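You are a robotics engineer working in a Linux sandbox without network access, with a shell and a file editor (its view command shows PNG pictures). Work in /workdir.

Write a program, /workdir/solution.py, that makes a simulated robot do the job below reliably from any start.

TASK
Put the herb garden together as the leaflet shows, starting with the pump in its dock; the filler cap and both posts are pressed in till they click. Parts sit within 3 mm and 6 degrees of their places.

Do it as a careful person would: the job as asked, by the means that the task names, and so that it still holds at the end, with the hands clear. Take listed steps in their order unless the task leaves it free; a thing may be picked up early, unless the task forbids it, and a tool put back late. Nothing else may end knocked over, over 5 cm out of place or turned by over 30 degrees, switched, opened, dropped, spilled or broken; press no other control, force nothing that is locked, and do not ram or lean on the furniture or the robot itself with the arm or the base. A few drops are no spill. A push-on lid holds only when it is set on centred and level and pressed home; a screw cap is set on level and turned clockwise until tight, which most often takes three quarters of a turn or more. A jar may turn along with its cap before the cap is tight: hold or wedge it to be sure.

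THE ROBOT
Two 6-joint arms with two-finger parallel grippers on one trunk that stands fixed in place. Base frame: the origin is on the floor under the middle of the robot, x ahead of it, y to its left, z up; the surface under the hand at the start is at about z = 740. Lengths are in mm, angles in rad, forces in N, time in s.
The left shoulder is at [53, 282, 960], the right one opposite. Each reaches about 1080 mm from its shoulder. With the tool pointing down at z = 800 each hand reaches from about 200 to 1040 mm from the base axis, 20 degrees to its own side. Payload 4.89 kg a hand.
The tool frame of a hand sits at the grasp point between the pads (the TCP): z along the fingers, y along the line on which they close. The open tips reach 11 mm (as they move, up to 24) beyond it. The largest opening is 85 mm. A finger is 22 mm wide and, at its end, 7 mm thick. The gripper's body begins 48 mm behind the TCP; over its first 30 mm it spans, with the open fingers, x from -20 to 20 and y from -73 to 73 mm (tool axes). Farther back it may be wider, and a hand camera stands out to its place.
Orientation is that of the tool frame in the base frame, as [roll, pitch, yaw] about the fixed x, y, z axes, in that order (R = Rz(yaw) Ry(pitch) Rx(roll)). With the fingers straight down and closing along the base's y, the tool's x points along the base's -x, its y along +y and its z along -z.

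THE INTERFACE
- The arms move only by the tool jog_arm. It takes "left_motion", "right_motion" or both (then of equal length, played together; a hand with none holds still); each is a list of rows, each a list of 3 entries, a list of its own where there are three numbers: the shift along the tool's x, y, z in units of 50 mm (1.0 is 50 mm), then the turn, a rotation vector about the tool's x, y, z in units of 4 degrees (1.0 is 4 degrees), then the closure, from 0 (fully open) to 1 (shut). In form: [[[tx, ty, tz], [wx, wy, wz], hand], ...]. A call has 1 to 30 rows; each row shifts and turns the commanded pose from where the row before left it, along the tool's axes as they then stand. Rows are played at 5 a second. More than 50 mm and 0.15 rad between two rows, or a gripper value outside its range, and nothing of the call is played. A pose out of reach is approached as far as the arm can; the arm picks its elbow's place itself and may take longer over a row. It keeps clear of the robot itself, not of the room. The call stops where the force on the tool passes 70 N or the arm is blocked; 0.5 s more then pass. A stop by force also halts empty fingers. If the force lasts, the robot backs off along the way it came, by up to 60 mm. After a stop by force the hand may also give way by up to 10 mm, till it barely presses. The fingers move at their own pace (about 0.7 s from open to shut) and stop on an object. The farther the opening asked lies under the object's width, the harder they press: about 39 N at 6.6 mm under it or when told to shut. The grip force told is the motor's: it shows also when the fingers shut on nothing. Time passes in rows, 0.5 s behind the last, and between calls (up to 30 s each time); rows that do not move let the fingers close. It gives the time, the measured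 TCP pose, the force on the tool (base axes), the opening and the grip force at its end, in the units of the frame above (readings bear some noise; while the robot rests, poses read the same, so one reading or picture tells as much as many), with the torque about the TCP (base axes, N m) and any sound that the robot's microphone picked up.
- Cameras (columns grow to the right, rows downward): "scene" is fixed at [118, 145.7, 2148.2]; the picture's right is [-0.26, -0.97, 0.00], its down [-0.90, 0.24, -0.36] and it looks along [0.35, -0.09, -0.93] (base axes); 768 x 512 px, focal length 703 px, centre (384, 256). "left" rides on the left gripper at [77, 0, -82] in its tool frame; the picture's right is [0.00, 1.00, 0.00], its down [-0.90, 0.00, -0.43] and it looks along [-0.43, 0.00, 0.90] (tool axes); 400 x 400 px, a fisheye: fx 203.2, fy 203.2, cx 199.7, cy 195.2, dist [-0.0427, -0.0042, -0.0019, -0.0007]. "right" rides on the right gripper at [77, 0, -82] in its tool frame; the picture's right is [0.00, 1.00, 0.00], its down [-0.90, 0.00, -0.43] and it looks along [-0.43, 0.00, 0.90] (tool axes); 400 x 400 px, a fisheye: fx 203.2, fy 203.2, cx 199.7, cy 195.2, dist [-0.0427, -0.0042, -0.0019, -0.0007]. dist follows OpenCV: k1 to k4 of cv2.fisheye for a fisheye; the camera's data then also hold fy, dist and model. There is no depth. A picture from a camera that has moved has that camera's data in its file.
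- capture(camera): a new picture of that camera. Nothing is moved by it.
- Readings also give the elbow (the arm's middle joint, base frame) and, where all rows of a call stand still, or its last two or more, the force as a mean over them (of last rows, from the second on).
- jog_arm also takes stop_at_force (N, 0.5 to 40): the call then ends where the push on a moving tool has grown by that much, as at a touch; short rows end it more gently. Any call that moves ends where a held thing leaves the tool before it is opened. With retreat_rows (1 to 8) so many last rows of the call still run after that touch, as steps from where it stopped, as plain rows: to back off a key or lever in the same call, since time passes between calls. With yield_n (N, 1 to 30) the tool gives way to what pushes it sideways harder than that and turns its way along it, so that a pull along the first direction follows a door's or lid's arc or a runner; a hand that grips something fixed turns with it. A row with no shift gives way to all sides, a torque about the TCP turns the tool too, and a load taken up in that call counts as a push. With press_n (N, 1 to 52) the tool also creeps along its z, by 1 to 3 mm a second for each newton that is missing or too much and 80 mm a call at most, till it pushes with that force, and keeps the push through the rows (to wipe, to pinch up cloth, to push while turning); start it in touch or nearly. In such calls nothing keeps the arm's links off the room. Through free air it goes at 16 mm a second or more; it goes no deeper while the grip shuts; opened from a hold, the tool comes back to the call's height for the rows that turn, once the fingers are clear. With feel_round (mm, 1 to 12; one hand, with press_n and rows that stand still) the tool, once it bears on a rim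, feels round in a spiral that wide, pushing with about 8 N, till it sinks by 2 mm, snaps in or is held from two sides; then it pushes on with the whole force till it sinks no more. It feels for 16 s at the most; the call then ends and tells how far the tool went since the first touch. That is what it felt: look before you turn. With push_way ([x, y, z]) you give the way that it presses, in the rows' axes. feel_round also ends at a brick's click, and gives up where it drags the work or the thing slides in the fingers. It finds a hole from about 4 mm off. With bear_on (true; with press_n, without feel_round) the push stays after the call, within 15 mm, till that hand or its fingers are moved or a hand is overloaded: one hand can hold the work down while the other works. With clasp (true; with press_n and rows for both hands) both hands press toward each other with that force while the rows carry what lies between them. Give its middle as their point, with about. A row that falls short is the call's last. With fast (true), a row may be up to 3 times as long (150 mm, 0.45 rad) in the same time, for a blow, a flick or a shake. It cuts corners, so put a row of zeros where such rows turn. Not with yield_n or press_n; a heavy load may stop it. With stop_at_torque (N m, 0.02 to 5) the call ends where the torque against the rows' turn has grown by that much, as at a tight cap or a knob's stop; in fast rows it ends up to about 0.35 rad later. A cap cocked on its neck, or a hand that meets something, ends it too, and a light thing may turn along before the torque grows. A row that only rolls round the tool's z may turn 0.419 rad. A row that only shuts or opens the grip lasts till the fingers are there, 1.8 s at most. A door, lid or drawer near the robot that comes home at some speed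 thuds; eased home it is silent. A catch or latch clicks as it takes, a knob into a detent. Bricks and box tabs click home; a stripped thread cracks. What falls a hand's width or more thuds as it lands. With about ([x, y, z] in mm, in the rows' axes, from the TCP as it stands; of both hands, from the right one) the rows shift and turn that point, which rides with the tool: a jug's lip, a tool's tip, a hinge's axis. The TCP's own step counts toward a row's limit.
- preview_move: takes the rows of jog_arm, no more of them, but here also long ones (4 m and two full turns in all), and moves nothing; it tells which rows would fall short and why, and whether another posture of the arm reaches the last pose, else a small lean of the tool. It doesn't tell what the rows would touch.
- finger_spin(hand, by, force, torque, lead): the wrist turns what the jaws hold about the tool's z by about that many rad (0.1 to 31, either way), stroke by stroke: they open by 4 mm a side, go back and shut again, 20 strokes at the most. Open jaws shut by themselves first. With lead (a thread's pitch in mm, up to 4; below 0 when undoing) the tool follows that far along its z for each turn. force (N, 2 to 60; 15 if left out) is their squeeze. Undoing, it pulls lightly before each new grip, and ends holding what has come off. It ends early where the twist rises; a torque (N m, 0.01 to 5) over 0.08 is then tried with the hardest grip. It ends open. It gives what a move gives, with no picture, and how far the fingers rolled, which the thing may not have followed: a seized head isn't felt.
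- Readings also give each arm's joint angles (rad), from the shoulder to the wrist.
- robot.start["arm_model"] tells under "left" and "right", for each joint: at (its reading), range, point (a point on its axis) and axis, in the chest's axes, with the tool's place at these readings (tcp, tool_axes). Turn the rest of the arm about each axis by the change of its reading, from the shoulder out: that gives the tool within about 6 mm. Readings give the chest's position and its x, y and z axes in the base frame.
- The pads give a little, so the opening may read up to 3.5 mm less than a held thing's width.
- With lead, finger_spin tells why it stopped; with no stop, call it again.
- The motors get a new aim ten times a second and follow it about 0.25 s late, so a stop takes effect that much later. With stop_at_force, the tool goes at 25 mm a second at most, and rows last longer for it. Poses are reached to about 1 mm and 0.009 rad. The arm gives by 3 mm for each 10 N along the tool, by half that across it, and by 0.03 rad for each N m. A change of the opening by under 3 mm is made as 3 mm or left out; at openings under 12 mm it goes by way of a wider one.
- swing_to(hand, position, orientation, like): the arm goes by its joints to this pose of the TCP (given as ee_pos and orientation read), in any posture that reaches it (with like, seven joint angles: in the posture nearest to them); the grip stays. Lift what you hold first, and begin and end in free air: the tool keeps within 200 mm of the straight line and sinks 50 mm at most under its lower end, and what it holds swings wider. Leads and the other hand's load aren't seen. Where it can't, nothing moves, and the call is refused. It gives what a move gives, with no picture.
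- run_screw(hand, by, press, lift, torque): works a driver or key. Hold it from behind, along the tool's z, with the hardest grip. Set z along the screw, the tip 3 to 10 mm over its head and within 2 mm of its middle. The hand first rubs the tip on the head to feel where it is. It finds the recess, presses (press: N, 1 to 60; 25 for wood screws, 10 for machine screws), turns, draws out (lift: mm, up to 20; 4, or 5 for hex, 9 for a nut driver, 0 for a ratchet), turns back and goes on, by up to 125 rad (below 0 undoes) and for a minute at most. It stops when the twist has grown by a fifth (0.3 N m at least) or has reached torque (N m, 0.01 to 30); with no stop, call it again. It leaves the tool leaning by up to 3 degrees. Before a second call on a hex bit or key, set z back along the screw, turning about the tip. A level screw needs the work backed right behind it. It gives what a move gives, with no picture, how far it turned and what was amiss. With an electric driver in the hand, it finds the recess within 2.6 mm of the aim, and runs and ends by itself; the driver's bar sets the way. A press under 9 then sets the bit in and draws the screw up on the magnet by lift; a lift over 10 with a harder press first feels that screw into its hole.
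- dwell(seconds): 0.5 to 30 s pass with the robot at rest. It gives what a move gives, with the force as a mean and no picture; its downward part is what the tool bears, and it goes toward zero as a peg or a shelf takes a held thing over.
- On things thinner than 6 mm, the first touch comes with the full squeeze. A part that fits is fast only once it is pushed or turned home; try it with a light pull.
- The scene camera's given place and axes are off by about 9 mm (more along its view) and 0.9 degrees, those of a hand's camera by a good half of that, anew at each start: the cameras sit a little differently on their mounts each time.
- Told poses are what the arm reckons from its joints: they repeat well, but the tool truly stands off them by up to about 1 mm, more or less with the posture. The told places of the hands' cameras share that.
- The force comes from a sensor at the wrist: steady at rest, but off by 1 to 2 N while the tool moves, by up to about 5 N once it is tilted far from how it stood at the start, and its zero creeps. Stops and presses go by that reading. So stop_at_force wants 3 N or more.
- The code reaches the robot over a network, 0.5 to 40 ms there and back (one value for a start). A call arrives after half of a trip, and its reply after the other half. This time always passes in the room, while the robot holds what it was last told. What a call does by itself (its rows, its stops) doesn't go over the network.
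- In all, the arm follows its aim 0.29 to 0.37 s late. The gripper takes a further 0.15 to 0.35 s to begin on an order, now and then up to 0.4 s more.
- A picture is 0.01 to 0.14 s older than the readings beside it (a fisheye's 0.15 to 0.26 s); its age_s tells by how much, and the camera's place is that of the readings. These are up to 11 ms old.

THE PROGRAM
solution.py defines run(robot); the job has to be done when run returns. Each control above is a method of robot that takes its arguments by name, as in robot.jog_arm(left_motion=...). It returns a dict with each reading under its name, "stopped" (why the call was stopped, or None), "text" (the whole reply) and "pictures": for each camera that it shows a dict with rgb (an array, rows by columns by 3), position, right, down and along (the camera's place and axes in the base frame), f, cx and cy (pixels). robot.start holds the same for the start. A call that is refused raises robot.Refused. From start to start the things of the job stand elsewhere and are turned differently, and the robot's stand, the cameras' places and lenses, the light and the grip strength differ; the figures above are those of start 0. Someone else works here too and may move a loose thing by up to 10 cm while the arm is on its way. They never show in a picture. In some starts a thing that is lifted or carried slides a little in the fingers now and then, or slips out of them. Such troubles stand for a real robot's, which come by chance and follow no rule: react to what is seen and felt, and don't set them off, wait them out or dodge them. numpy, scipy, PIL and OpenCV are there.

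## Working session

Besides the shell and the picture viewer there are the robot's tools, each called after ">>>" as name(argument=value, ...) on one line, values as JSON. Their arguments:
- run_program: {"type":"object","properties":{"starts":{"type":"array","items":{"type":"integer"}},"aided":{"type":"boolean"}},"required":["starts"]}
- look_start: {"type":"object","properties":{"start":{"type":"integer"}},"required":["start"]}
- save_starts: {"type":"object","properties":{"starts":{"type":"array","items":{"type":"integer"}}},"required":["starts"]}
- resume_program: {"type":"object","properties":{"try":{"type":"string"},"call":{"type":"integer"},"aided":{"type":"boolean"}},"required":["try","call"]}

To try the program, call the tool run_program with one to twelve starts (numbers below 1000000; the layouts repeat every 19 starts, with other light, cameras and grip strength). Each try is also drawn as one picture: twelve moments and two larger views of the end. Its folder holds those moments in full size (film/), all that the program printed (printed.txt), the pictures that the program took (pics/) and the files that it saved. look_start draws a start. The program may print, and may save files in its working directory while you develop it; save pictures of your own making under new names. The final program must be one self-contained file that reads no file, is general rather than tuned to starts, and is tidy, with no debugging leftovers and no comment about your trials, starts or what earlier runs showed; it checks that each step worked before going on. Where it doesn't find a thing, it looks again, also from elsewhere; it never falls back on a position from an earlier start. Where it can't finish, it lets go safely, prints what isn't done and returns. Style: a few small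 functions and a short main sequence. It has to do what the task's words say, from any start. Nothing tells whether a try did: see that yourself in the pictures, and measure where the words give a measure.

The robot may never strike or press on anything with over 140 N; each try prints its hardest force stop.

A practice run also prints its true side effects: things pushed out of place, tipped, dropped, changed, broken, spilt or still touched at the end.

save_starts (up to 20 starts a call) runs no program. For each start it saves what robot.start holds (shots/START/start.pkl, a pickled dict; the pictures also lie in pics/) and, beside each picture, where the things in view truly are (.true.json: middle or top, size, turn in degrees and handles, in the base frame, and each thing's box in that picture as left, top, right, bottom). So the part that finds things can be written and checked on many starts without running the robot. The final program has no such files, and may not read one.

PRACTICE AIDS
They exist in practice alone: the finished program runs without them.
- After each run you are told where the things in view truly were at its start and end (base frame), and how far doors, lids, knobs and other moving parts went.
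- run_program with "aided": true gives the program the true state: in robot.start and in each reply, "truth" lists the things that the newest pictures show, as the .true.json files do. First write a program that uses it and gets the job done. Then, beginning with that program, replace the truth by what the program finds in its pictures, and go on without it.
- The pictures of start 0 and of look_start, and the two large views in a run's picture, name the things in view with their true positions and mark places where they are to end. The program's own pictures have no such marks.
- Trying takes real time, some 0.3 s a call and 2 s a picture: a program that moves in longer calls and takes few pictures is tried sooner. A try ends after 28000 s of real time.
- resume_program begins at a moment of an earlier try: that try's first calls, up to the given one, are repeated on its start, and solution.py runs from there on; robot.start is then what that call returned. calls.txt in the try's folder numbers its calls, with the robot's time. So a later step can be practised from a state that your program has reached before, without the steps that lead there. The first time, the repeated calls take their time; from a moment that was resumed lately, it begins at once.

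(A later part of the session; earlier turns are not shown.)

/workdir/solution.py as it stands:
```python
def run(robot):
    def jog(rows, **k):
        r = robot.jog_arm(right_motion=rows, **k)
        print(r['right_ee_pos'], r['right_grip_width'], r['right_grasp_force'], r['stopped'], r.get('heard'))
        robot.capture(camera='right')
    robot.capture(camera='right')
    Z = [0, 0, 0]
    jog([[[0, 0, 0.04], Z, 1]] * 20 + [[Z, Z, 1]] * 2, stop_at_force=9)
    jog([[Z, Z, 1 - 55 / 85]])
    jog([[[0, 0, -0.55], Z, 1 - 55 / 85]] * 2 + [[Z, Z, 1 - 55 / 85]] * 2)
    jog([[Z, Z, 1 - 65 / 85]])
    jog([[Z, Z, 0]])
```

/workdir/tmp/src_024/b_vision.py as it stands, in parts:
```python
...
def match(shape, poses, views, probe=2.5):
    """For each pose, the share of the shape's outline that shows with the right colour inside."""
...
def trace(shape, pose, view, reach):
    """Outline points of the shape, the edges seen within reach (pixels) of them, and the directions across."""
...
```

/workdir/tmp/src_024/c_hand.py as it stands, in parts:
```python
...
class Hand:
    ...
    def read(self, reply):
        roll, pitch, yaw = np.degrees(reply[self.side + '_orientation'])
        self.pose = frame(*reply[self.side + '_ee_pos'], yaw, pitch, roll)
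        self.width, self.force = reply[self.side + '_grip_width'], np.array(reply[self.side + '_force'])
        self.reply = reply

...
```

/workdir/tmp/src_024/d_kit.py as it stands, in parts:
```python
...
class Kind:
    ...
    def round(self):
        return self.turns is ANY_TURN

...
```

View /tmp/a.png

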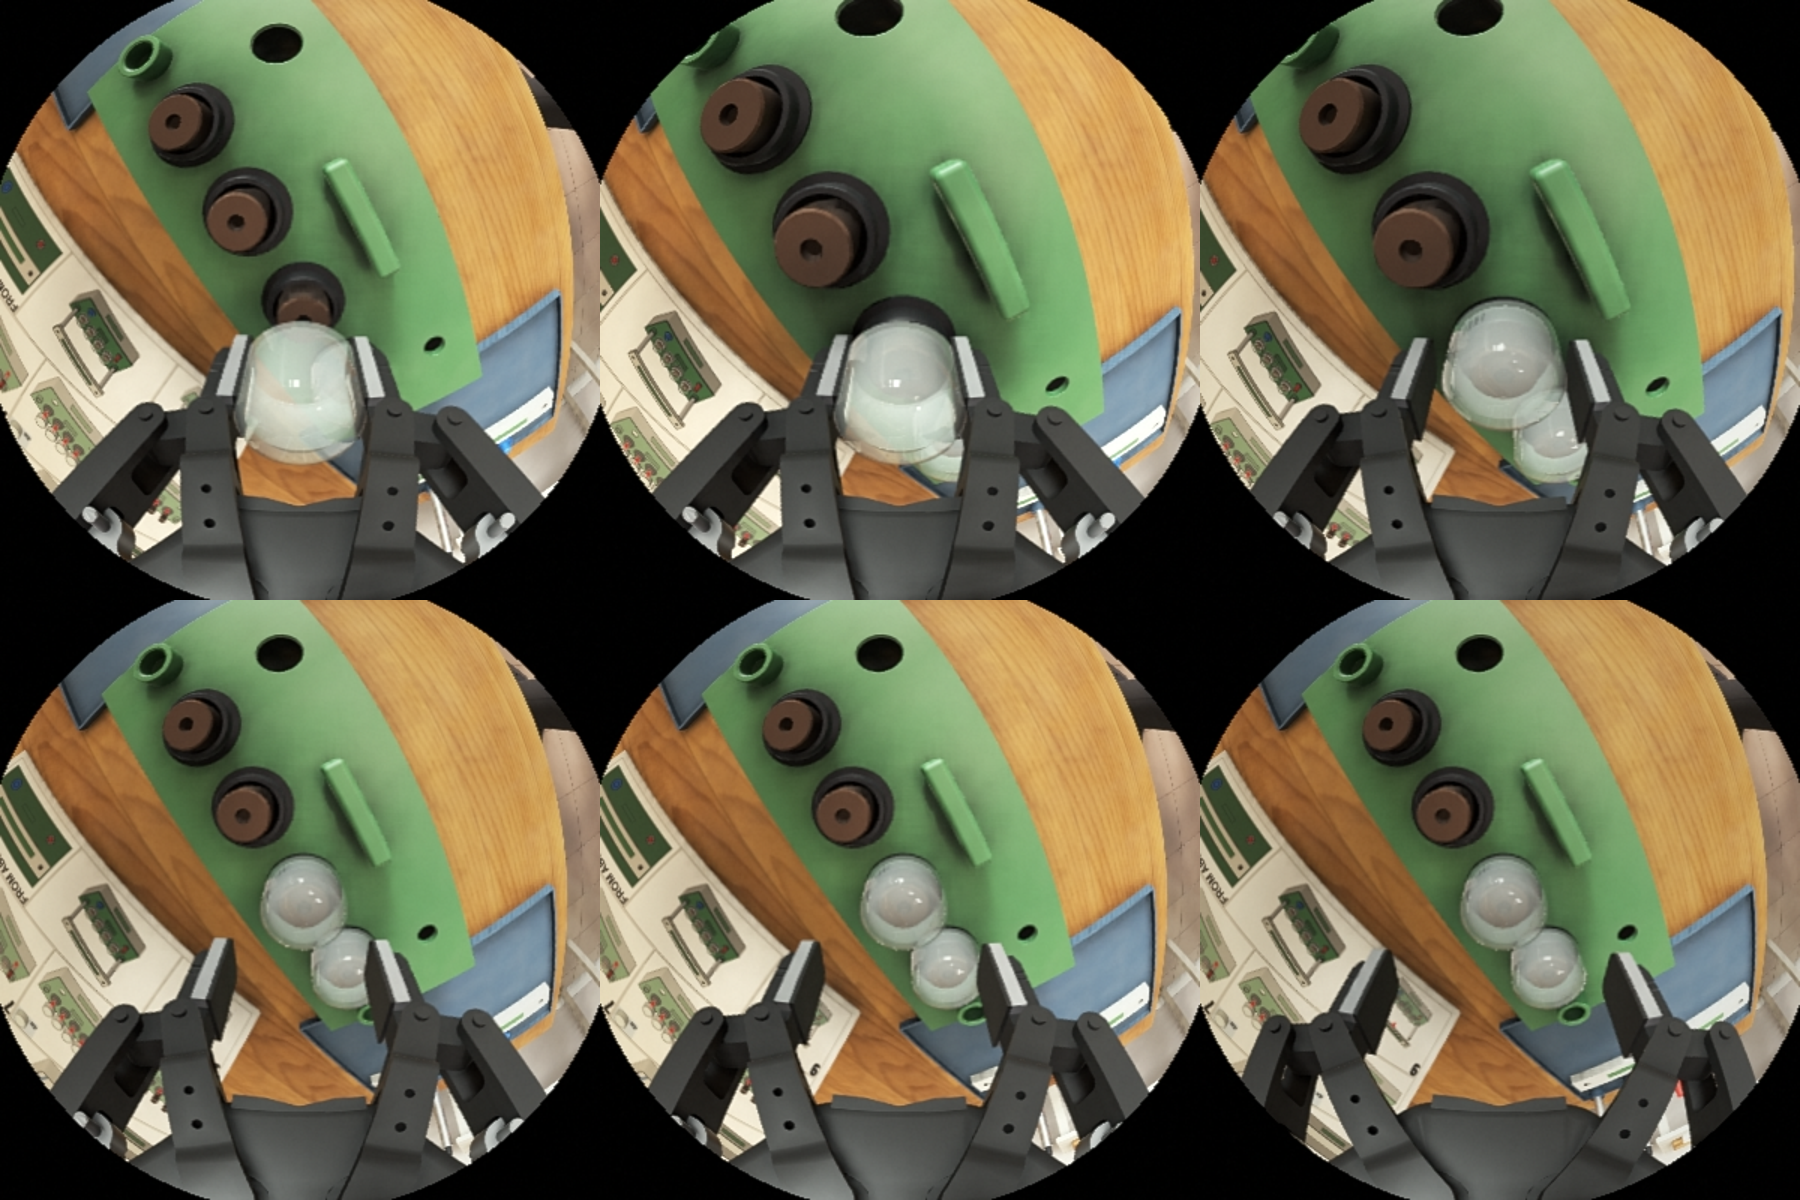

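```bash
cd /workdir && cp tmp/solution_024.py solution.py; awk '/^STEP 1 /{c++} c==1' runs/024_start500/trace.txt | cut -c1-200 | sed -n 1,62p
```

```text
STEP 1 deck at call 65
  #66 t190 l look_at/travel/move n30 [ 843.9  -26.6 1011.4 -179.1   20.     0.2] lag[-1.  -2.1  0.6] w84.8 F[-0.2  0.3  0.7]   
  #67 t192 l look_at/travel/move n5 [ 855.1  -51.7  898.1 -179.7   20.2   -0.2] lag[-1.  -0.6  0.3] w84.8 F[0.1 0.2 0.2]   
  #68 pic 19
LOCATE deck mate [895.3 -13.2 740.  -90.2] moved [ 0.2 -1.2  0.  -0.8  0.   0. ] m0.89 
  #69 t199 l look_at/travel/move n30 [935.8 293.8 911.8  11.   -7.3  -0.2] lag[ 0.3 -0.9  0.2] w84.8 F[ 0.3 -0.2  0. ]   
  #70 t200 l look_at/travel/move n6 [949.6 312.  883.4  34.6 -10.1   0.1] lag[ 0.1 -0.9 -0.7] w84.8 F[-0.3  0.1  0.3]   
  #71 pic 20
LOCATE deck part [867.6 253.7 744.2   4.4] moved [-0.   0.3  0.2 -0.1  0.2 -0.5] m0.94 -
  #72 t204 l take/travel/move n12 [865.2 227.7 814.4   4.5 -19.7  -0.5] lag[ 0.  -0.4 -0.2] w22.1 F[-0.2  0.2  0.6]   
  #73 t207 l bring/take/creep n9 [865.1 228.  787.1   4.5 -19.7  -0.5] lag[-0.1  0.2  0.1] w22.1 F[0.  0.2 0.1]   
  #74 t208 l bring/take/grip n1 [865.2 228.  787.3   4.6 -19.7  -0.5] lag[0.  0.1 0.2] w12.0 F[0.  0.3 0.1]   
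  #75 t210 l bring/take/move n6 [865.1 228.  880.5   4.6 -19.7  -0.5] lag[-0.1  0.1  0.5] w12.4 F[-0.3  0.3 -2.1] HELD [867.5 253.9 837.4] -  
TAKE deck w12 left pitch 20 plan 30
  #76 t214 l put/travel/move n18 [869.2  -9.4 866.9 -90.1 -20.   -0.1] lag[-0.1 -0.8  0. ] w12.4 F[ 0.9 -0.1 -2. ] HELD [895.1 -14.  824. ] -  
  #77 t216 l put/lower/move n4 [869.3  -8.5 860.7 -90.  -20.3  -0.3] lag[-0.   0.1  0.8] w12.0 F[-0.2  2.6  0.4] HELD [895.1 -13.3 817.7] -  
  #78 t218 l put/lower/creep n19 [868.8  -7.8 856.9 -90.  -20.3  -0.2] lag[-0.5  0.8 21. ] w12.0 F[1.3 1.1 0.5] HELD [894.7 -12.6 814. ] - STOP touch 
  #79 t219 l put/lower/move n4 [869.3 -10.8 867.3 -90.5 -19.3   0.1] lag[-0.  -1.  -0.6] w12.0 F[ 0.8  0.2 -2.2] HELD [895.3 -15.1 824.4] -  
  #80 t223 l put/lower/creep n24 [869.2 -11.  855.5 -90.4 -19.7   0.3] lag[-0.1 -1.9 19.6] w12.0 F[ 0.7 -0.6 -0.2] HELD [895.4 -15.5 812.7] - STOP touch 
  #81 t224 l put/lower/move n4 [868.7  -7.3 866.3 -90.3 -19.7   0.2] lag[-0.6  0.1 -0.2] w12.0 F[ 0.9  0.3 -2.2] HELD [894.8 -11.8 823.5] -  
  #82 t228 l put/lower/creep n23 [869.3  -7.6 851.5 -90.3 -19.5   0.3] lag[-0.5 -0.  15.6] w12.0 F[ 0.9 -0.5  1. ] HELD [895.5 -11.9 808.7] - STOP touch 
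  #83 t229 l put/lower/move n4 [871.3  -8.1 862.5 -90.5 -20.3  -0.2] lag[0.8 0.5 0. ] w12.0 F[ 0.9  0.5 -2.5] HELD [897.1 -13.2 819.6] -  
  #84 t232 l put/lower/creep n20 [871.2  -7.9 853.8 -90.7 -20.3   0.4] lag[ 1.3  0.7 17.9] w12.0 F[0.6 0.2 1.3] HELD [897.5 -12.9 811.2] - STOP touch 
  #85 t233 l put/lower/move n4 [867.7  -9.  864.3 -89.8 -19.8  -0.8] lag[-0.4 -0.4 -0.5] w12.0 F[ 0.9  0.2 -2.6] HELD [893.1 -13.4 821.1] -  
  #86 t236 l put/lower/creep n22 [869.   -8.4 851.1 -89.9 -19.6  -0.5] lag[-0.1 -0.1 15.2] w12.0 F[0.7 0.4 0.5] HELD [894.6 -12.7 808. ] - STOP touch 
  #87 t238 l put/lower/move n4 [870.3  -9.9 861.4 -90.  -19.9  -0.3] lag[-0.2 -0.1 -0.7] w12.0 F[ 0.7  0.2 -2.3] HELD [896.1 -14.4 818.4] -  
  #88 t241 l put/lower/creep n20 [869.7  -8.9 851.1 -90.2 -19.6  -0.1] lag[-0.8  0.9 15.2] w12.0 F[1.1 0.3 0.3] HELD [895.6 -13.3 808.2] - STOP touch 
  #89 t242 l put/lower/move n4 [871.2  -8.2 861.4 -90.3 -20.1   0.2] lag[ 0.7 -0.8 -0.7] w12.0 F[ 0.5  0.1 -2.4] HELD [897.3 -13.  818.6] -  
  #90 t245 l put/lower/creep n20 [869.7  -7.3 851.2 -90.2 -20.    0.3] lag[ 0.  -0.9 15.3] w12.0 F[0.1 0.1 0.5] HELD [895.9 -11.9 808.5] - STOP touch 
  #91 t247 l put/lower/move n4 [869.   -9.4 861.6 -90.5 -20.4  -0.3] lag[ 0.9  0.4 -0.6] w12.0 F[ 0.1  0.9 -2.1] HELD [894.7 -14.6 818.6] -  
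  #92 t249 l put/lower/creep n20 [869.   -9.8 854.9 -90.5 -20.5  -0.1] lag[ 1.5 -0.2 19. ] w12.0 F[ 0.8  0.5 -0.1] HELD [894.9 -15.  812. ] - STOP touch 
  #93 t251 l put/lower/move n4 [867.7  -7.1 865.9 -89.9 -19.6  -0.3] lag[-0.4  0.3  0. ] w12.0 F[ 0.6  0.1 -2.7] HELD [893.5 -11.4 822.9] -  
  #94 t254 l put/lower/creep n23 [868.1  -7.7 851.3 -90.1 -19.5   0.2] lag[-0.6  0.2 15.4] w12.0 F[ 0.6  0.2 -0.2] HELD [894.2 -11.9 808.5] - STOP touch 
  #95 t256 l put/lower/move n4 [868.9 -10.3 861.3 -90.4 -19.9  -0.3] lag[-0.4  0.7 -1. ] w12.0 F[ 0.5  0.7 -2.2] HELD [894.6 -15.1 818.3] -  
  #96 t258 l put/lower/creep n20 [869.2 -10.9 855.  -90.3 -20.4  -0.2] lag[-0.8  0.6 19.1] w12.0 F[0.9 0.2 0.1] HELD [895.  -15.9 812.1] - STOP touch 
  #97 t260 l put/lower/move n4 [869.1  -6.5 865.8 -89.9 -19.4  -0. ] lag[-0.2 -0.3 -0.2] w12.0 F[ 0.7  0.3 -2.7] HELD [895.1 -10.6 822.9] -  
  #98 t263 l put/lower/creep n23 [868.9  -6.2 855.2 -90.  -19.1   0.2] lag[-0.4 -0.  19.3] w12.0 F[ 0.9 -0.3 -0.5] HELD [895.1 -10.1 812.4] - STOP touch 
  #99 t264 l put/lower/move n4 [870.5 -10.8 865.9 -90.4 -20.2  -0.1] lag[-0.   0.2 -0.3] w12.0 F[ 0.5  0.5 -2.9] HELD [896.4 -15.7 823. ] -  
  #100 t267 l put/lower/creep n23 [870.6 -10.6 858.2 -90.6 -20.6   0.3] lag[ 0.1  0.4 22.3] w12.0 F[ 0.7  0.2 -1.8] HELD [896.8 -15.9 815.5] - STOP touch 
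  #101 t268 l put/lower/move n4 [870.6  -6.6 869.9 -89.8 -19.8  -0.6] lag[ 0.1 -0.4  0.7] w12.0 F[ 0.9 -0.2 -2.4] HELD [896.2 -11.1 826.8] -  
  #102 t271 l put/lower/creep n25 [870.5  -6.1 858.3 -90.1 -19.7   0.1] lag[-0.   0.1 22.4] w12.0 F[ 0.6 -0.4  0.6] HELD [896.6 -10.5 815.5] - STOP touch 
  #103 t273 l put/lower/move n4 [868.1 -11.  869.4 -89.8 -20.1  -0.5] lag[-0.  -0.   0.1] w12.0 F[ 0.6  0.5 -2.5] HELD [893.8 -15.7 826.3] -  
  #104 t276 l put/lower/creep n25 [868.2 -10.8 854.8 -89.9 -20.2  -0.4] lag[ 0.1  0.2 18.9] w12.0 F[0.2 0.4 0.1] HELD [893.9 -15.5 811.8] - STOP touch 
  #105 t278 l put/lower/move n4 [868.2  -6.5 865.5 -90.5 -19.6  -0.2] lag[ 0.1 -0.3 -0.3] w12.0 F[ 0.4  0.2 -2.2] HELD [894.  -11.  822.5] -  
  #106 t281 l put/lower/creep n22 [868.1  -7.4 851.  -90.4 -19.4   0.1] lag[-0.  -1.2 15.1] w12.0 F[ 0.8 -0.2  0.8] HELD [894.1 -11.7 808.1] - STOP touch 
  #107 t283 l put/lower/move n4 [871.2  -7.7 861.5 -90.2 -20.1  -0.1] lag[-0.5  0.9 -0.5] w12.0 F[ 0.3  0.5 -2.5] HELD [897.1 -12.5 818.6] -  
  #108 t285 l put/lower/creep n20 [871.9  -8.2 853.5 -90.4 -20.1   0.4] lag[-0.4  1.1 17.6] w12.0 F[-0.2 -0.2  1.2] HELD [898.1 -13.  810.8] - STOP touch 
  #109 t287 l put/lower/move n4 [866.4  -8.6 864.2 -90.  -19.7  -0.6] lag[-0.5 -0.  -0.3] w12.0 F[ 0.5  0.2 -2.5] HELD [892.  -13.1 821.1] -  
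  #110 t290 l put/lower/creep n22 [867.9  -8.5 850.5 -90.1 -20.1  -0.3] lag[ 0.1  0.2 14.6] w12.0 F[ 0.6 -0.1  0.8] HELD [893.7 -13.2 807.5] - STOP touch 
TROUBLE lower the deck does not go into its seat
Looking again, as the deck does not go into its seat.
  #111 t292 l run/let_go/move n4 [867.7  -8.5 888.9 -90.2 -20.   -0.3] lag[-0.2  0.  -0.6] w12.0 F[ 0.2  0.2 -2.8] HELD [893.5 -13.2 845.9] -  
  #112 t296 l let_go/travel/move n20 [864.7 227.7 811.6   4.3 -19.6  -0.4] lag[-0.5 -0.1  0.6] w12.0 F[ 0.1  0.2 -1.9] HELD [867.1 253.7 768.5] -  
  #113 t299 l run/let_go/creep n26 [865.4 227.8 794.7   4.3 -20.1  -0.3] lag[ 0.4  0.  54.7] w12.0 F[ 0.1  0.  -0.9] HELD [868.2 253.8 751.7] - STOP touch 
  #114 t300 l run/let_go/grip n1 [864.6 227.6 794.8   4.4 -19.7  -0.7] lag[-0.8 -0.2  0.1] w22.5 F[0.  0.1 0.1]   
  #115 t302 l run/let_go/move n5 [864.6 227.6 900.    4.4 -19.7  -0.6] lag[-0.6 -0.1  0. ] w22.5 F[-0.2  0.3 -0.6]   
  #116 t306 l look_at/travel/move n20 [893.3 144.9 902.5  90.1  10.    0.3] lag[ 0.1  0.2 -0.6] w85.3 F[ 0.4  0.3 -0.5]   
  #117 pic 21
  #118 t311 l look_at/travel/move n21 [859.1 -10.5 925.4   0.  -19.9   0.2] lag[ 0.8 -0.7  0.1] w85.3 F[-0.3  0.5  0. ]   
  #119 pic 22
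  #120 t318 l look_at/travel/move n28 [872.1  23.5 909.  120.1  20.1   0.2] lag[ 0.1  0.1 -0.3] w85.3 F[ 0.4  0.4 -0.2]   
  #121 pic 23
```

```bash
cd /workdir && awk '/^STEP 18 /{c++} c>=1' runs/024_start505/trace.txt | cut -c1-200 | grep -v "pic " | awk 'NR<22 || NR>44' | sed -n 1,75p
```

```text
STEP 18 light bar at call 403
  #404 t1150 l look_at/travel/move n25 [ 704.1    0.6 1082.7 -150.1    0.2   -0.3] lag[-0.1 -0.3 -0.3] w84.8 F[-0.1  1.  -0.7]   
LOCATE light bar mate [767.4  36.8 800.  -90.3] moved [0.4 0.5 0.  0.1 0.  0. ] m0.87 
  #406 t1156 l look_at/travel/move n29 [786.6 442.3 897.3  -3.4  -9.8  -0.1] lag[ 0.8 -0.1  0.3] w84.8 F[-1.   0.6 -0.9]   
LOCATE light bar part [699.8 448.2 746.8  -3.5] moved [-2.4  0.5  2.8 -0.1  0.2 -0.5] m1.00 -
  #408 t1159 l take/travel/move n9 [696.4 448.8 798.   -3.3 -19.7  -0.4] lag[ 0.3 -0.  -0.1] w49.9 F[-0.2  0.9 -0.4]   
  #409 t1161 l bring/take/creep n8 [695.9 448.3 775.5  -3.3 -19.7  -0.4] lag[-0.2 -0.4 -0.2] w49.9 F[-0.3  0.8 -0.9]   
  #410 t1163 l bring/take/grip n1 [695.8 448.3 775.5  -3.2 -19.9  -0.6] lag[-0.2 -0.3 -0.1] w40.0 F[-0.9  0.3  0.3]   
  #411 t1165 l bring/take/move n7 [695.9 448.3 880.1  -3.2 -19.9  -0.6] lag[-0.1 -0.2  0.1] w40.0 F[-0.7  0.6 -2.7] HELD [699.9 447.8 851.4] -  
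TAKE light bar w40 left pitch 20 plan 38
  #412 t1172 l put/travel/move n29 [ 766.9   41.  1022.   -90.2  -20.1    0.2] lag[-0.5  0.   0.4] w40.0 F[ 0.   1.1 -1.1] HELD [767.   36.9 993.4] -  
  #413 t1173 l put/lower/move n4 [ 766.9   41.3 1015.4  -90.2  -20.1    0.1] lag[-0.5  0.3  0.8] w40.0 F[-0.6  0.9 -1.1] HELD [766.9  37.2 986.8] -  
  #414 t1177 l put/lower/creep n22 [767.4  41.9 998.3 -90.2 -20.2   0.1] lag[-0.5  1.3 12.7] w40.0 F[0.3 2.1 0.8] HELD [767.4  37.7 969.7] - STOP touch 
  #415 t1179 l put/lower/move n4 [ 767.    39.5 1014.1  -90.1  -19.9    0.2] lag[-0.4 -0.3 -0.2] w40.0 F[ 0.8  4.2 -2.1] HELD [767.1  35.5 985.4] -  
  #416 t1182 l put/lower/creep n22 [767.5  41.2 998.3 -90.2 -20.    0.1] lag[ 0.1  1.4 12.7] w40.0 F[ 0.   5.3 -0.1] HELD [767.5  37.1 969.6] - STOP touch 
  #417 t1184 l put/lower/move n4 [ 766.6   40.3 1014.1  -90.3  -20.3   -0.2] lag[-0.9 -1.9 -0.2] w40.0 F[ 1.2  3.1 -2.9] HELD [766.5  36.1 985.5] -  
  #418 t1187 l put/lower/creep n22 [768.5  41.9 998.1 -90.3 -20.4  -0.2] lag[ 0.1 -2.2 12.5] w40.0 F[-0.2  2.2  1.4] HELD [768.4  37.6 969.5] - STOP touch 
  #419 t1189 l put/lower/move n4 [ 768.5   40.6 1014.   -90.4  -19.9    0.2] lag[-0.1 -0.3 -0.1] w40.0 F[-0.5  2.8 -2.4] HELD [768.6  36.6 985.3] -  
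  #420 t1192 l put/lower/creep n21 [769.2  41.4 998.5 -90.3 -19.8  -0.2] lag[ 0.6  0.5 12.9] w40.0 F[-1.6  3.  -0.4] HELD [769.1  37.4 969.8] - STOP touch 
  #421 t1194 l put/lower/move n4 [ 765.7   40.1 1014.4  -90.7  -20.2    0.3] lag[-0.5 -0.9 -0.1] w40.0 F[ 1.5  4.  -2.9] HELD [765.8  35.9 985.8] -  
  #422 t1198 l put/lower/creep n22 [766.   41.3 998.3 -90.5 -20.2   0.4] lag[-0.7 -0.5 12.7] w40.0 F[ 1.2  3.8 -1.4] HELD [766.1  37.1 969.7] - STOP touch 
  #446 t1259 l put/lower/creep n21 [ 765.5   40.8 1006.7  -90.4  -19.8    0.7] lag[ 1.2 -0.1 21.1] w40.0 F[1.9 0.6 0.4] HELD [765.8  36.8 978. ] - STOP touch 
TROUBLE lower the light bar does not go into its seat
Looking again, as the light bar does not go into its seat.
  #447 t1260 l run/let_go/move n4 [ 765.4   40.5 1050.5  -90.3  -20.1    0.3] lag[-0.1 -0.3 -0.2] w40.0 F[-0.6  0.7 -1.9] HELD [ 765.5   36.4 1021.9] -  
  #448 t1267 l let_go/travel/move n30 [695.4 448.6 805.7  -3.6 -19.3  -0.5] lag[-0.7 -0.1  1. ] w40.0 F[-0.7  0.5 -0.9] HELD [699.1 448.1 777. ] -  
  #449 t1268 l let_go/travel/move n1 [695.8 448.7 805.1  -3.6 -19.3  -0.5] lag[-0.3  0.   0.4] w40.0 F[-0.4  0.7 -1.1] HELD [699.5 448.2 776.4] -  
  #450 t1271 l run/let_go/creep n24 [695.7 448.4 779.2  -3.6 -19.5  -0.4] lag[-0.3 -0.3 39.2] w40.0 F[-0.9  1.   0.4] HELD [699.5 448.  750.5] - STOP touch 
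  #451 t1272 l run/let_go/grip n1 [695.7 448.5 779.1  -3.6 -19.5  -0.5] lag[-0.   0.1 -0.1] w50.4 F[-0.5  1.1 -0.3]   
  #452 t1274 l run/let_go/move n6 [695.6 448.4 900.   -3.6 -19.5  -0.5] lag[-0.1 -0.   0. ] w50.4 F[-0.7  0.4 -1.4]   
  #453 t1278 l travel/park/move n17 [ 371.2  399.2 1080.1   -0.    -0.     0. ] lag[ 1.2 -0.8  0.1] w50.4 F[ 0.3  0.8 -0.5]   
  #454 t1285 r look_at/travel/move n26 [678.7  71.4 999.  150.3  -0.1  -0.1] lag[-2.4  0.6 -0.6] w84.8 F[-0.6  0.7 -0.3]   
  #456 t1291 r look_at/travel/move n28 [688.9  39.5 974.1   0.1 -10.1  -0.2] lag[-1.8  0.9 -1. ] w84.8 F[-0.3  0.2 -0.2]   
  #458 t1297 r look_at/travel/move n24 [ 745.6 -143.6  941.6  -89.7   20.1   -0.1] lag[-1.7  0.8 -0.9] w84.8 F[-1.1 -0.1  0.4]   
INSPECT [744.6  36.1 740.  -89.9] lost ['light bar']
  #460 t1304 r overview/park/move n22 [ 370.  -400.1 1079.3   -0.     0.2   -0. ] lag[ 0.  -0.1 -0.7] w84.8 F[-0.6  0.7 -0.2]   
LEADS 1 [array([606. , 467.2]), array([847.3, 470.6]), array([852. , 449.6])]
  #462 t1310 l look_at/travel/move n23 [606.8 639.4 904.1  90.   20.   -0. ] lag[ 0.   0.4 -1. ] w85.1 F[0.4 0.4 0.4]   
  #464 t1314 l look_at/travel/move n17 [566.2 443.1 937.3  30.  -10.1   0.1] lag[ 0.1 -0.4 -0.4] w85.1 F[-0.7  1.2 -0.9]   
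  #466 t1318 l look_at/travel/move n17 [755.7 381.5 905.1 -29.7  20.2  -0. ] lag[1.2 0.9 0. ] w85.1 F[-0.1 -0.5  1. ]   
HUNT 0.97 [700.7 448.  750.9] tilt 0
  #468 t1346 l look_at/travel/move n17 [775.4 576.7 840.6  59.9  20.    0. ] lag[-0.   0.3 -0.3] w85.1 F[-0.1  1.   0.5]   
  #470 t1350 l look_at/travel/move n16 [678.5 447.9 873.2   0.1 -10.1  -0.2] lag[ 0.3  0.2 -0.6] w85.1 F[-0.6  0.8 -0.9]   
  #472 t1354 l look_at/travel/move n17 [775.  319.5 840.9 -59.8  19.9   0.1] lag[0.4 0.4 0. ] w85.1 F[-0.2  0.3  0.6]   
HUNT 1.00 [701.3 448.  751.3] tilt 0
FIND light bar [701.3 448.  751.3] tilt 0 m1.00 -
STEP 18 light bar at call 473
  #474 t1381 l look_at/travel/move n29 [ 767.7   77.8 1062.7   89.7   20.1    0.2] lag[ 0.6 -0.1  0.4] w85.1 F[-0.1  1.6  0.7]   
LOCATE light bar mate [767.2  35.8 800.  -90.3] moved [ 0.4  0.2  0.  -0.1  0.   0. ] m0.84 
  #476 t1386 l look_at/travel/move n21 [658.8 450.6 862.  176.3  20.   -0. ] lag[-0.5 -0.4  0.1] w85.1 F[-1.   1.3  0. ]   
LOCATE light bar part [700.9 448.  743.4  -3.7] moved [-0.4 -0.1  0.1  0.   0.  -0.1] m1.00 -
  #478 t1388 l take/travel/move n7 [696.9 448.3 794.2 176.3  20.   -0. ] lag[-0.1 -0.   0.4] w50.4 F[-0.8  0.4 -0.4]   
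  #479 t1391 l bring/take/creep n8 [697.  448.2 772.5 176.3  20.   -0. ] lag[ 0.  -0.1  0.2] w50.4 F[-0.7  1.5  0. ]   
  #480 t1392 l bring/take/grip n1 [697.  448.1 772.5 176.3  20.1  -0. ] lag[ 0.  -0.2  0.2] w40.0 F[-1.   1.2 -0.1]   
  #481 t1394 l bring/take/move n7 [697.3 448.1 880.3 176.3  20.    0. ] lag[ 0.3 -0.1  0.3] w40.0 F[-0.8  0.9 -2.4] HELD [701.1 447.8 851.2] -  
TAKE light bar w40 left pitch 20 plan 43
  #482 t1400 l put/travel/move n28 [ 768.1   40.2 1023.    89.5   20.3   -0.2] lag[0.9 0.5 1. ] w40.0 F[-0.5  1.3 -1. ] HELD [768.2  36.2 994. ] -  
  #483 t1402 l put/lower/move n4 [ 767.9   40.1 1014.8   89.7   19.8    0.2] lag[ 0.7  0.4 -0.2] w40.0 F[-1.   1.7 -1.1] HELD [767.8  36.4 985.7] -  
  #484 t1406 l put/lower/creep n22 [767.6  40.  996.1  89.7  19.8   0.2] lag[ 0.9  0.8 10.1] w40.0 F[-0.8  1.3  1.5] HELD [767.5  36.3 967. ] - STOP touch 
LOWER light bar foot-goal [0.3 0.4 3. ]
  #485 t1407 l bring/put/grip n1 [767.6  40.  996.1  89.7  19.8   0.2] lag[ 0.  0. -0.] w50.4 F[-0.8  1.3  0.3]   
  #486 t1409 l bring/put/move n3 [ 767.7   40.1 1029.5   89.7   19.8    0.2] lag[-0.   0.1  0.2] w50.4 F[-0.3  1.5 -0.4]   
  #487 t1411 l look_at/travel/move n6 [ 767.5   78.3 1082.    89.6   20.3   -0.3] lag[-0.2  0.4 -0.5] w85.1 F[-0.3  0.7  0.1]   
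LOCATE light bar part [767.6  36.2 962.  -90.4] moved [ 0.4  0.4 -2.  -0.1  0.2 -0.1] m1.00 -
  #489 t1415 l overview/park/move n19 [ 368.9  399.7 1078.5    0.3   -0.    -0.1] lag[-1.1 -0.3 -1.5] w85.1 F[0.3 0.  0.3]   
INSTALL light bar
OPEN []
real 1146.2170495986938 cpu 174.99212697
```

```bash
cd /workdir && awk '/^STEP 18 /{c++} c>=1' runs/024_start506/trace.txt | cut -c1-220 | grep -v "pic \|look_at/\|park/" | sed -n 1,60p; python - <<'EOF'
import glob,re,collections,numpy as np
d=collections.defaultdict(list)
for f in glob.glob('/workdir/runs/02[0-4]_start*/trace.txt')+glob.glob('/workdir/runs/018_start*/trace.txt'):
    L=open(f).read().split('\n')
    for i,l in enumerate(L):
        m=re.match(r'LOWER (.*) foot-goal \[(.*)\]',l)
        if m:
            nxt=[x for x in L[i+1:i+14] if x.startswith(('INSTALL','TROUBLE','LEADS','LOCATE','PUSH'))]
            z=float(m[2].split()[2])
            if any(x.startswith('INSTALL') for x in nxt): d[m[1]].append(z)
for k,v in d.items(): print(k,len(v),np.percentile(v,[0,5,25,50,75,95,100]).round(1))
EOF
```

```text
STEP 18 light bar at call 528
LOCATE light bar part [802.2 282.4 746.5  -5.9] moved [-2.   0.5  2.5 -0.1  0.1 -1.2] m1.00 -
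  #531 t1533 l take/travel/move n9 [796.2 283.8 799.1  -5.2 -30.   -1.7] lag[-0.6 -0.2  1.1] w50.0 F[-1.9 -1.3 -1.2]   
  #532 t1535 l relay/take/creep n8 [796.7 283.7 782.4  -5.1 -30.   -1.8] lag[0.  0.1 7. ] w50.0 F[-2.  -0.6 -0.3]  STOP touch 
TROUBLE take the fingers met something beside the light bar
Looking again, as the fingers met something beside the light bar.
  #533 t1537 l run/let_go/grip n1 [796.7 283.7 782.4  -5.1 -30.   -1.8] lag[ 0. -0.  0.] w60.0 F[-1.7 -0.8 -1.4]   
  #534 t1538 l run/let_go/move n5 [796.5 283.5 899.8  -5.1 -30.   -1.8] lag[-0.2 -0.2 -0.2] w60.0 F[-1.6 -0.5 -2. ]   
INSPECT [ 846.  -112.4  740.   -89.8] lost ['light bar']
LEADS 5 [array([762.5, 269. ])]
HUNT 0.93 [794.1 256.  750.7] tilt 0
HUNT 0.95 [794.2 256.1 751.6] tilt 0
FIND light bar [794.2 256.1 751.6] tilt 0 m0.95 -
STEP 18 light bar at call 557
LOCATE light bar part [794.3 256.  742.9  -0.5] moved [ 0.1 -0.  -0.7 -0.1  0.2 -0.3] m0.99 -
  #560 t1659 l take/travel/move n8 [794.3 256.3 792.3  -0.3  -0.   -0.3] lag[-0.1  0.  -0.3] w50.0 F[-1.2 -0.1 -0.3]   
  #561 t1662 l relay/take/creep n8 [794.3 256.2 769.1  -0.3  -0.   -0.3] lag[-0.1  0.  -0.2] w50.0 F[-1.   0.4 -0.1]   
  #562 t1664 l relay/take/grip n1 [794.6 256.2 769.1  -0.6   0.1  -0.5] lag[ 0.2  0.  -0.1] w40.0 F[-1.9  0.1  3.3]   
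  #563 t1665 l relay/take/move n7 [794.3 256.2 858.7  -0.6  -0.1  -0.5] lag[ -0.1   0.  -21.3] w6.4 F[-1.4 -0.3 -0.8] HELD [794.1 256.  832.5] - STOP stopped in row 5 (left hand): the held thing left the tool; the comman
TROUBLE take the light bar slipped out of the fingers
Looking again, as the light bar slipped out of the fingers.
  #564 t1667 l run/let_go/grip n1 [794.2 256.2 858.7  -0.6  -0.   -0.5] lag[-0.1  0.   0. ] w15.9 F[-1.2 -0.2 -0.8]   
  #565 t1668 l run/let_go/move n4 [794.3 256.1 918.6  -0.6  -0.   -0.5] lag[ 0.  -0.1 -0.1] w15.9 F[-1.1 -0.1 -0.7]   
INSPECT [ 845.9 -112.5  740.   -89.8] lost ['light bar']
LEADS 6 [array([763.7, 268.7])]
HUNT 0.91 [795.  255.2 750.9] tilt 0
HUNT 0.95 [795.1 255.2 750.7] tilt 0
FIND light bar [795.1 255.2 750.7] tilt 0 m0.95 -
STEP 18 light bar at call 588
LOCATE light bar part [795.1 255.1 742.9  -0.9] moved [ 0.1 -0.1  0.3 -0.1  0.2 -0.6] m0.99 -
  #591 t1787 l take/travel/move n8 [797.2 255.8 794.   -1.1  10.3  -0.6] lag[-0.   0.3  0.2] w50.4 F[-0.6  0.   0.7]   
  #592 t1789 l relay/take/creep n8 [796.9 255.5 770.5  -1.1  10.3  -0.6] lag[-0.3  0.2 -0.4] w50.4 F[-1.5  0.3  0.6]   
  #593 t1791 l relay/take/grip n1 [796.9 255.4 770.7  -1.1  10.2  -0.6] lag[-0.2  0.  -0.1] w40.0 F[-0.9  0.4  0.4]   
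  #594 t1793 l relay/take/move n7 [797.2 255.5 879.5  -1.1  10.3  -0.6] lag[ 0.1  0.1 -0.5] w40.0 F[-1.2  0.  -0.8] HELD [795.4 255.2 851.7] -  
TAKE light bar w40 left pitch 10 plan 61
  #595 t1799 l put/travel/move n24 [ 696.5 -111.2  795.8   89.6   10.    -0.1] lag[ 0.9  0.1 -1. ] w40.0 F[-1.5 -0.2 -1.1] HELD [ 696.5 -112.9  768. ] -  
  #596 t1800 l put/lower/move n4 [ 696.5 -111.4  789.3   90.1    9.9   -0.1] lag[ 0.9 -0.1 -0.5] w40.0 F[-0.9  0.  -1.3] HELD [ 696.5 -113.   761.5] -  
  #597 t1805 l put/lower/creep n22 [ 694.9 -110.5  766.8   90.    10.2   -0.7] lag[0.2 0.8 6. ] w40.0 F[-1.3  0.2  0.2] HELD [ 695.2 -112.3  739. ] - STOP touch 
LOWER light bar foot-goal [-0.4  0.7 -1. ]
  #598 t1806 l relay/put/grip n1 [ 694.9 -110.5  766.8   90.    10.2   -0.7] lag[-0. -0.  0.] w50.4 F[-0.8 -0.2  0.2]   
  #599 t1808 l relay/put/move n3 [ 694.6 -110.3  805.2   90.    10.2   -0.7] lag[0.2 0.2 0. ] w50.4 F[-1.2  0.  -0.2]   
LOCATE light bar mate [ 868.1 -112.1  800.   -90.1] moved [-0.2 -0.2  0.  -0.1  0.   0. ] m0.75 
LOCATE light bar part [ 694.4 -114.6  742.    90.2] moved [-1.2 -1.6  2.   0.3 -0.1 -0.2] m1.00 -
  #605 t1829 r take/travel/move n9 [ 693.7 -118.   792.8   90.   -19.9   -0.1] lag[-0.5  0.5  0.2] w49.6 F[-0.4 -0.9 -1.4]   
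  #606 t1831 r bring/take/creep n8 [ 693.9 -118.3  771.1   90.   -19.9   -0.1] lag[-0.4  0.2  0.3] w49.6 F[-0.6 -1.1 -1.6]   
  #607 t1833 r bring/take/grip n1 [ 693.8 -118.3  771.1   90.   -19.9   -0.1] lag[-0.4  0.1  0.2] w40.0 F[-0.5 -1.  -1.6]   
  #608 t1835 r bring/take/move n7 [ 694.1 -119.1  880.1   90.   -19.9   -0.1] lag[ 0.  -0.7  0.1] w40.0 F[-0.7 -1.  -3.3] HELD [ 694.1 -115.4  851. ] -  
TAKE light bar w40 right pitch 20 plan 33
  #609 t1840 r put/travel/move n18 [ 868.8 -115.8 1022.    90.   -19.9   -0.1] lag[ 0.7 -0.  -0.1] w40.0 F[-0.7 -0.8 -2.7] HELD [ 868.8 -112.1  992.9] -  
  #610 t1841 r put/lower/move n4 [ 868.5 -115.8 1015.2   90.   -19.9   -0.1] lag[ 0.4 -0.   0.1] w40.0 F[-0.5 -1.4 -3.2] HELD [ 868.5 -112.1  986.1] -  
  #611 t1846 r put/lower/creep n22 [ 868.5 -116.5  994.2   90.   -20.    -0.1] lag[ 0.4 -0.7  8.1] w40.0 F[-0.2 -1.  -0.5] HELD [ 868.5 -112.7  965.1] - STOP touch 
LOWER light bar foot-goal [ 0.4 -0.6  1.1]
  #612 t1847 r bring/put/grip n1 [ 868.5 -116.5  994.2   90.   -20.    -0.1] lag[ 0. -0. -0.] w50.4 F[-0.5 -1.  -1.4]   
  #613 t1848 r bring/put/move n3 [ 868.4 -116.1 1028.9   90.   -20.    -0.1] lag[-0.   0.4 -0.4] w50.4 F[-1.  -0.7 -1.5]   
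LOCATE light bar part [ 868.8 -110.2  963.    90. ] moved [ 0.7  1.8 -1.   0.1  0.4  1. ] m1.00 -
INSTALL light bar
OPEN []
real 1284.8982617855072 cpu 239.743497192
pump 37 [-0.9 -0.2 -0.1  0.1  0.2  2.   4. ]
basket 139 [-2.5 -0.4 -0.2  0.   0.1  0.5  2.6]
pellet 138 [-0.6 -0.3  0.   0.4  0.8  1.7  3.6]
dome 130 [-1.7 -0.1  7.   7.7  8.3  9.4 12. ]
float stick 27 [-1.  -0.5  1.2  1.4  1.6  1.7  1.8]
post 63 [-1.5 -0.9  2.   2.2  2.4  2.8  6. ]
filler cap 32 [-0.3 -0.1  0.9  1.4  2.3  2.6  3.6]
light bar 28 [-2.5 -2.3 -1.5 -0.3  0.5  1.1  3. ]
```

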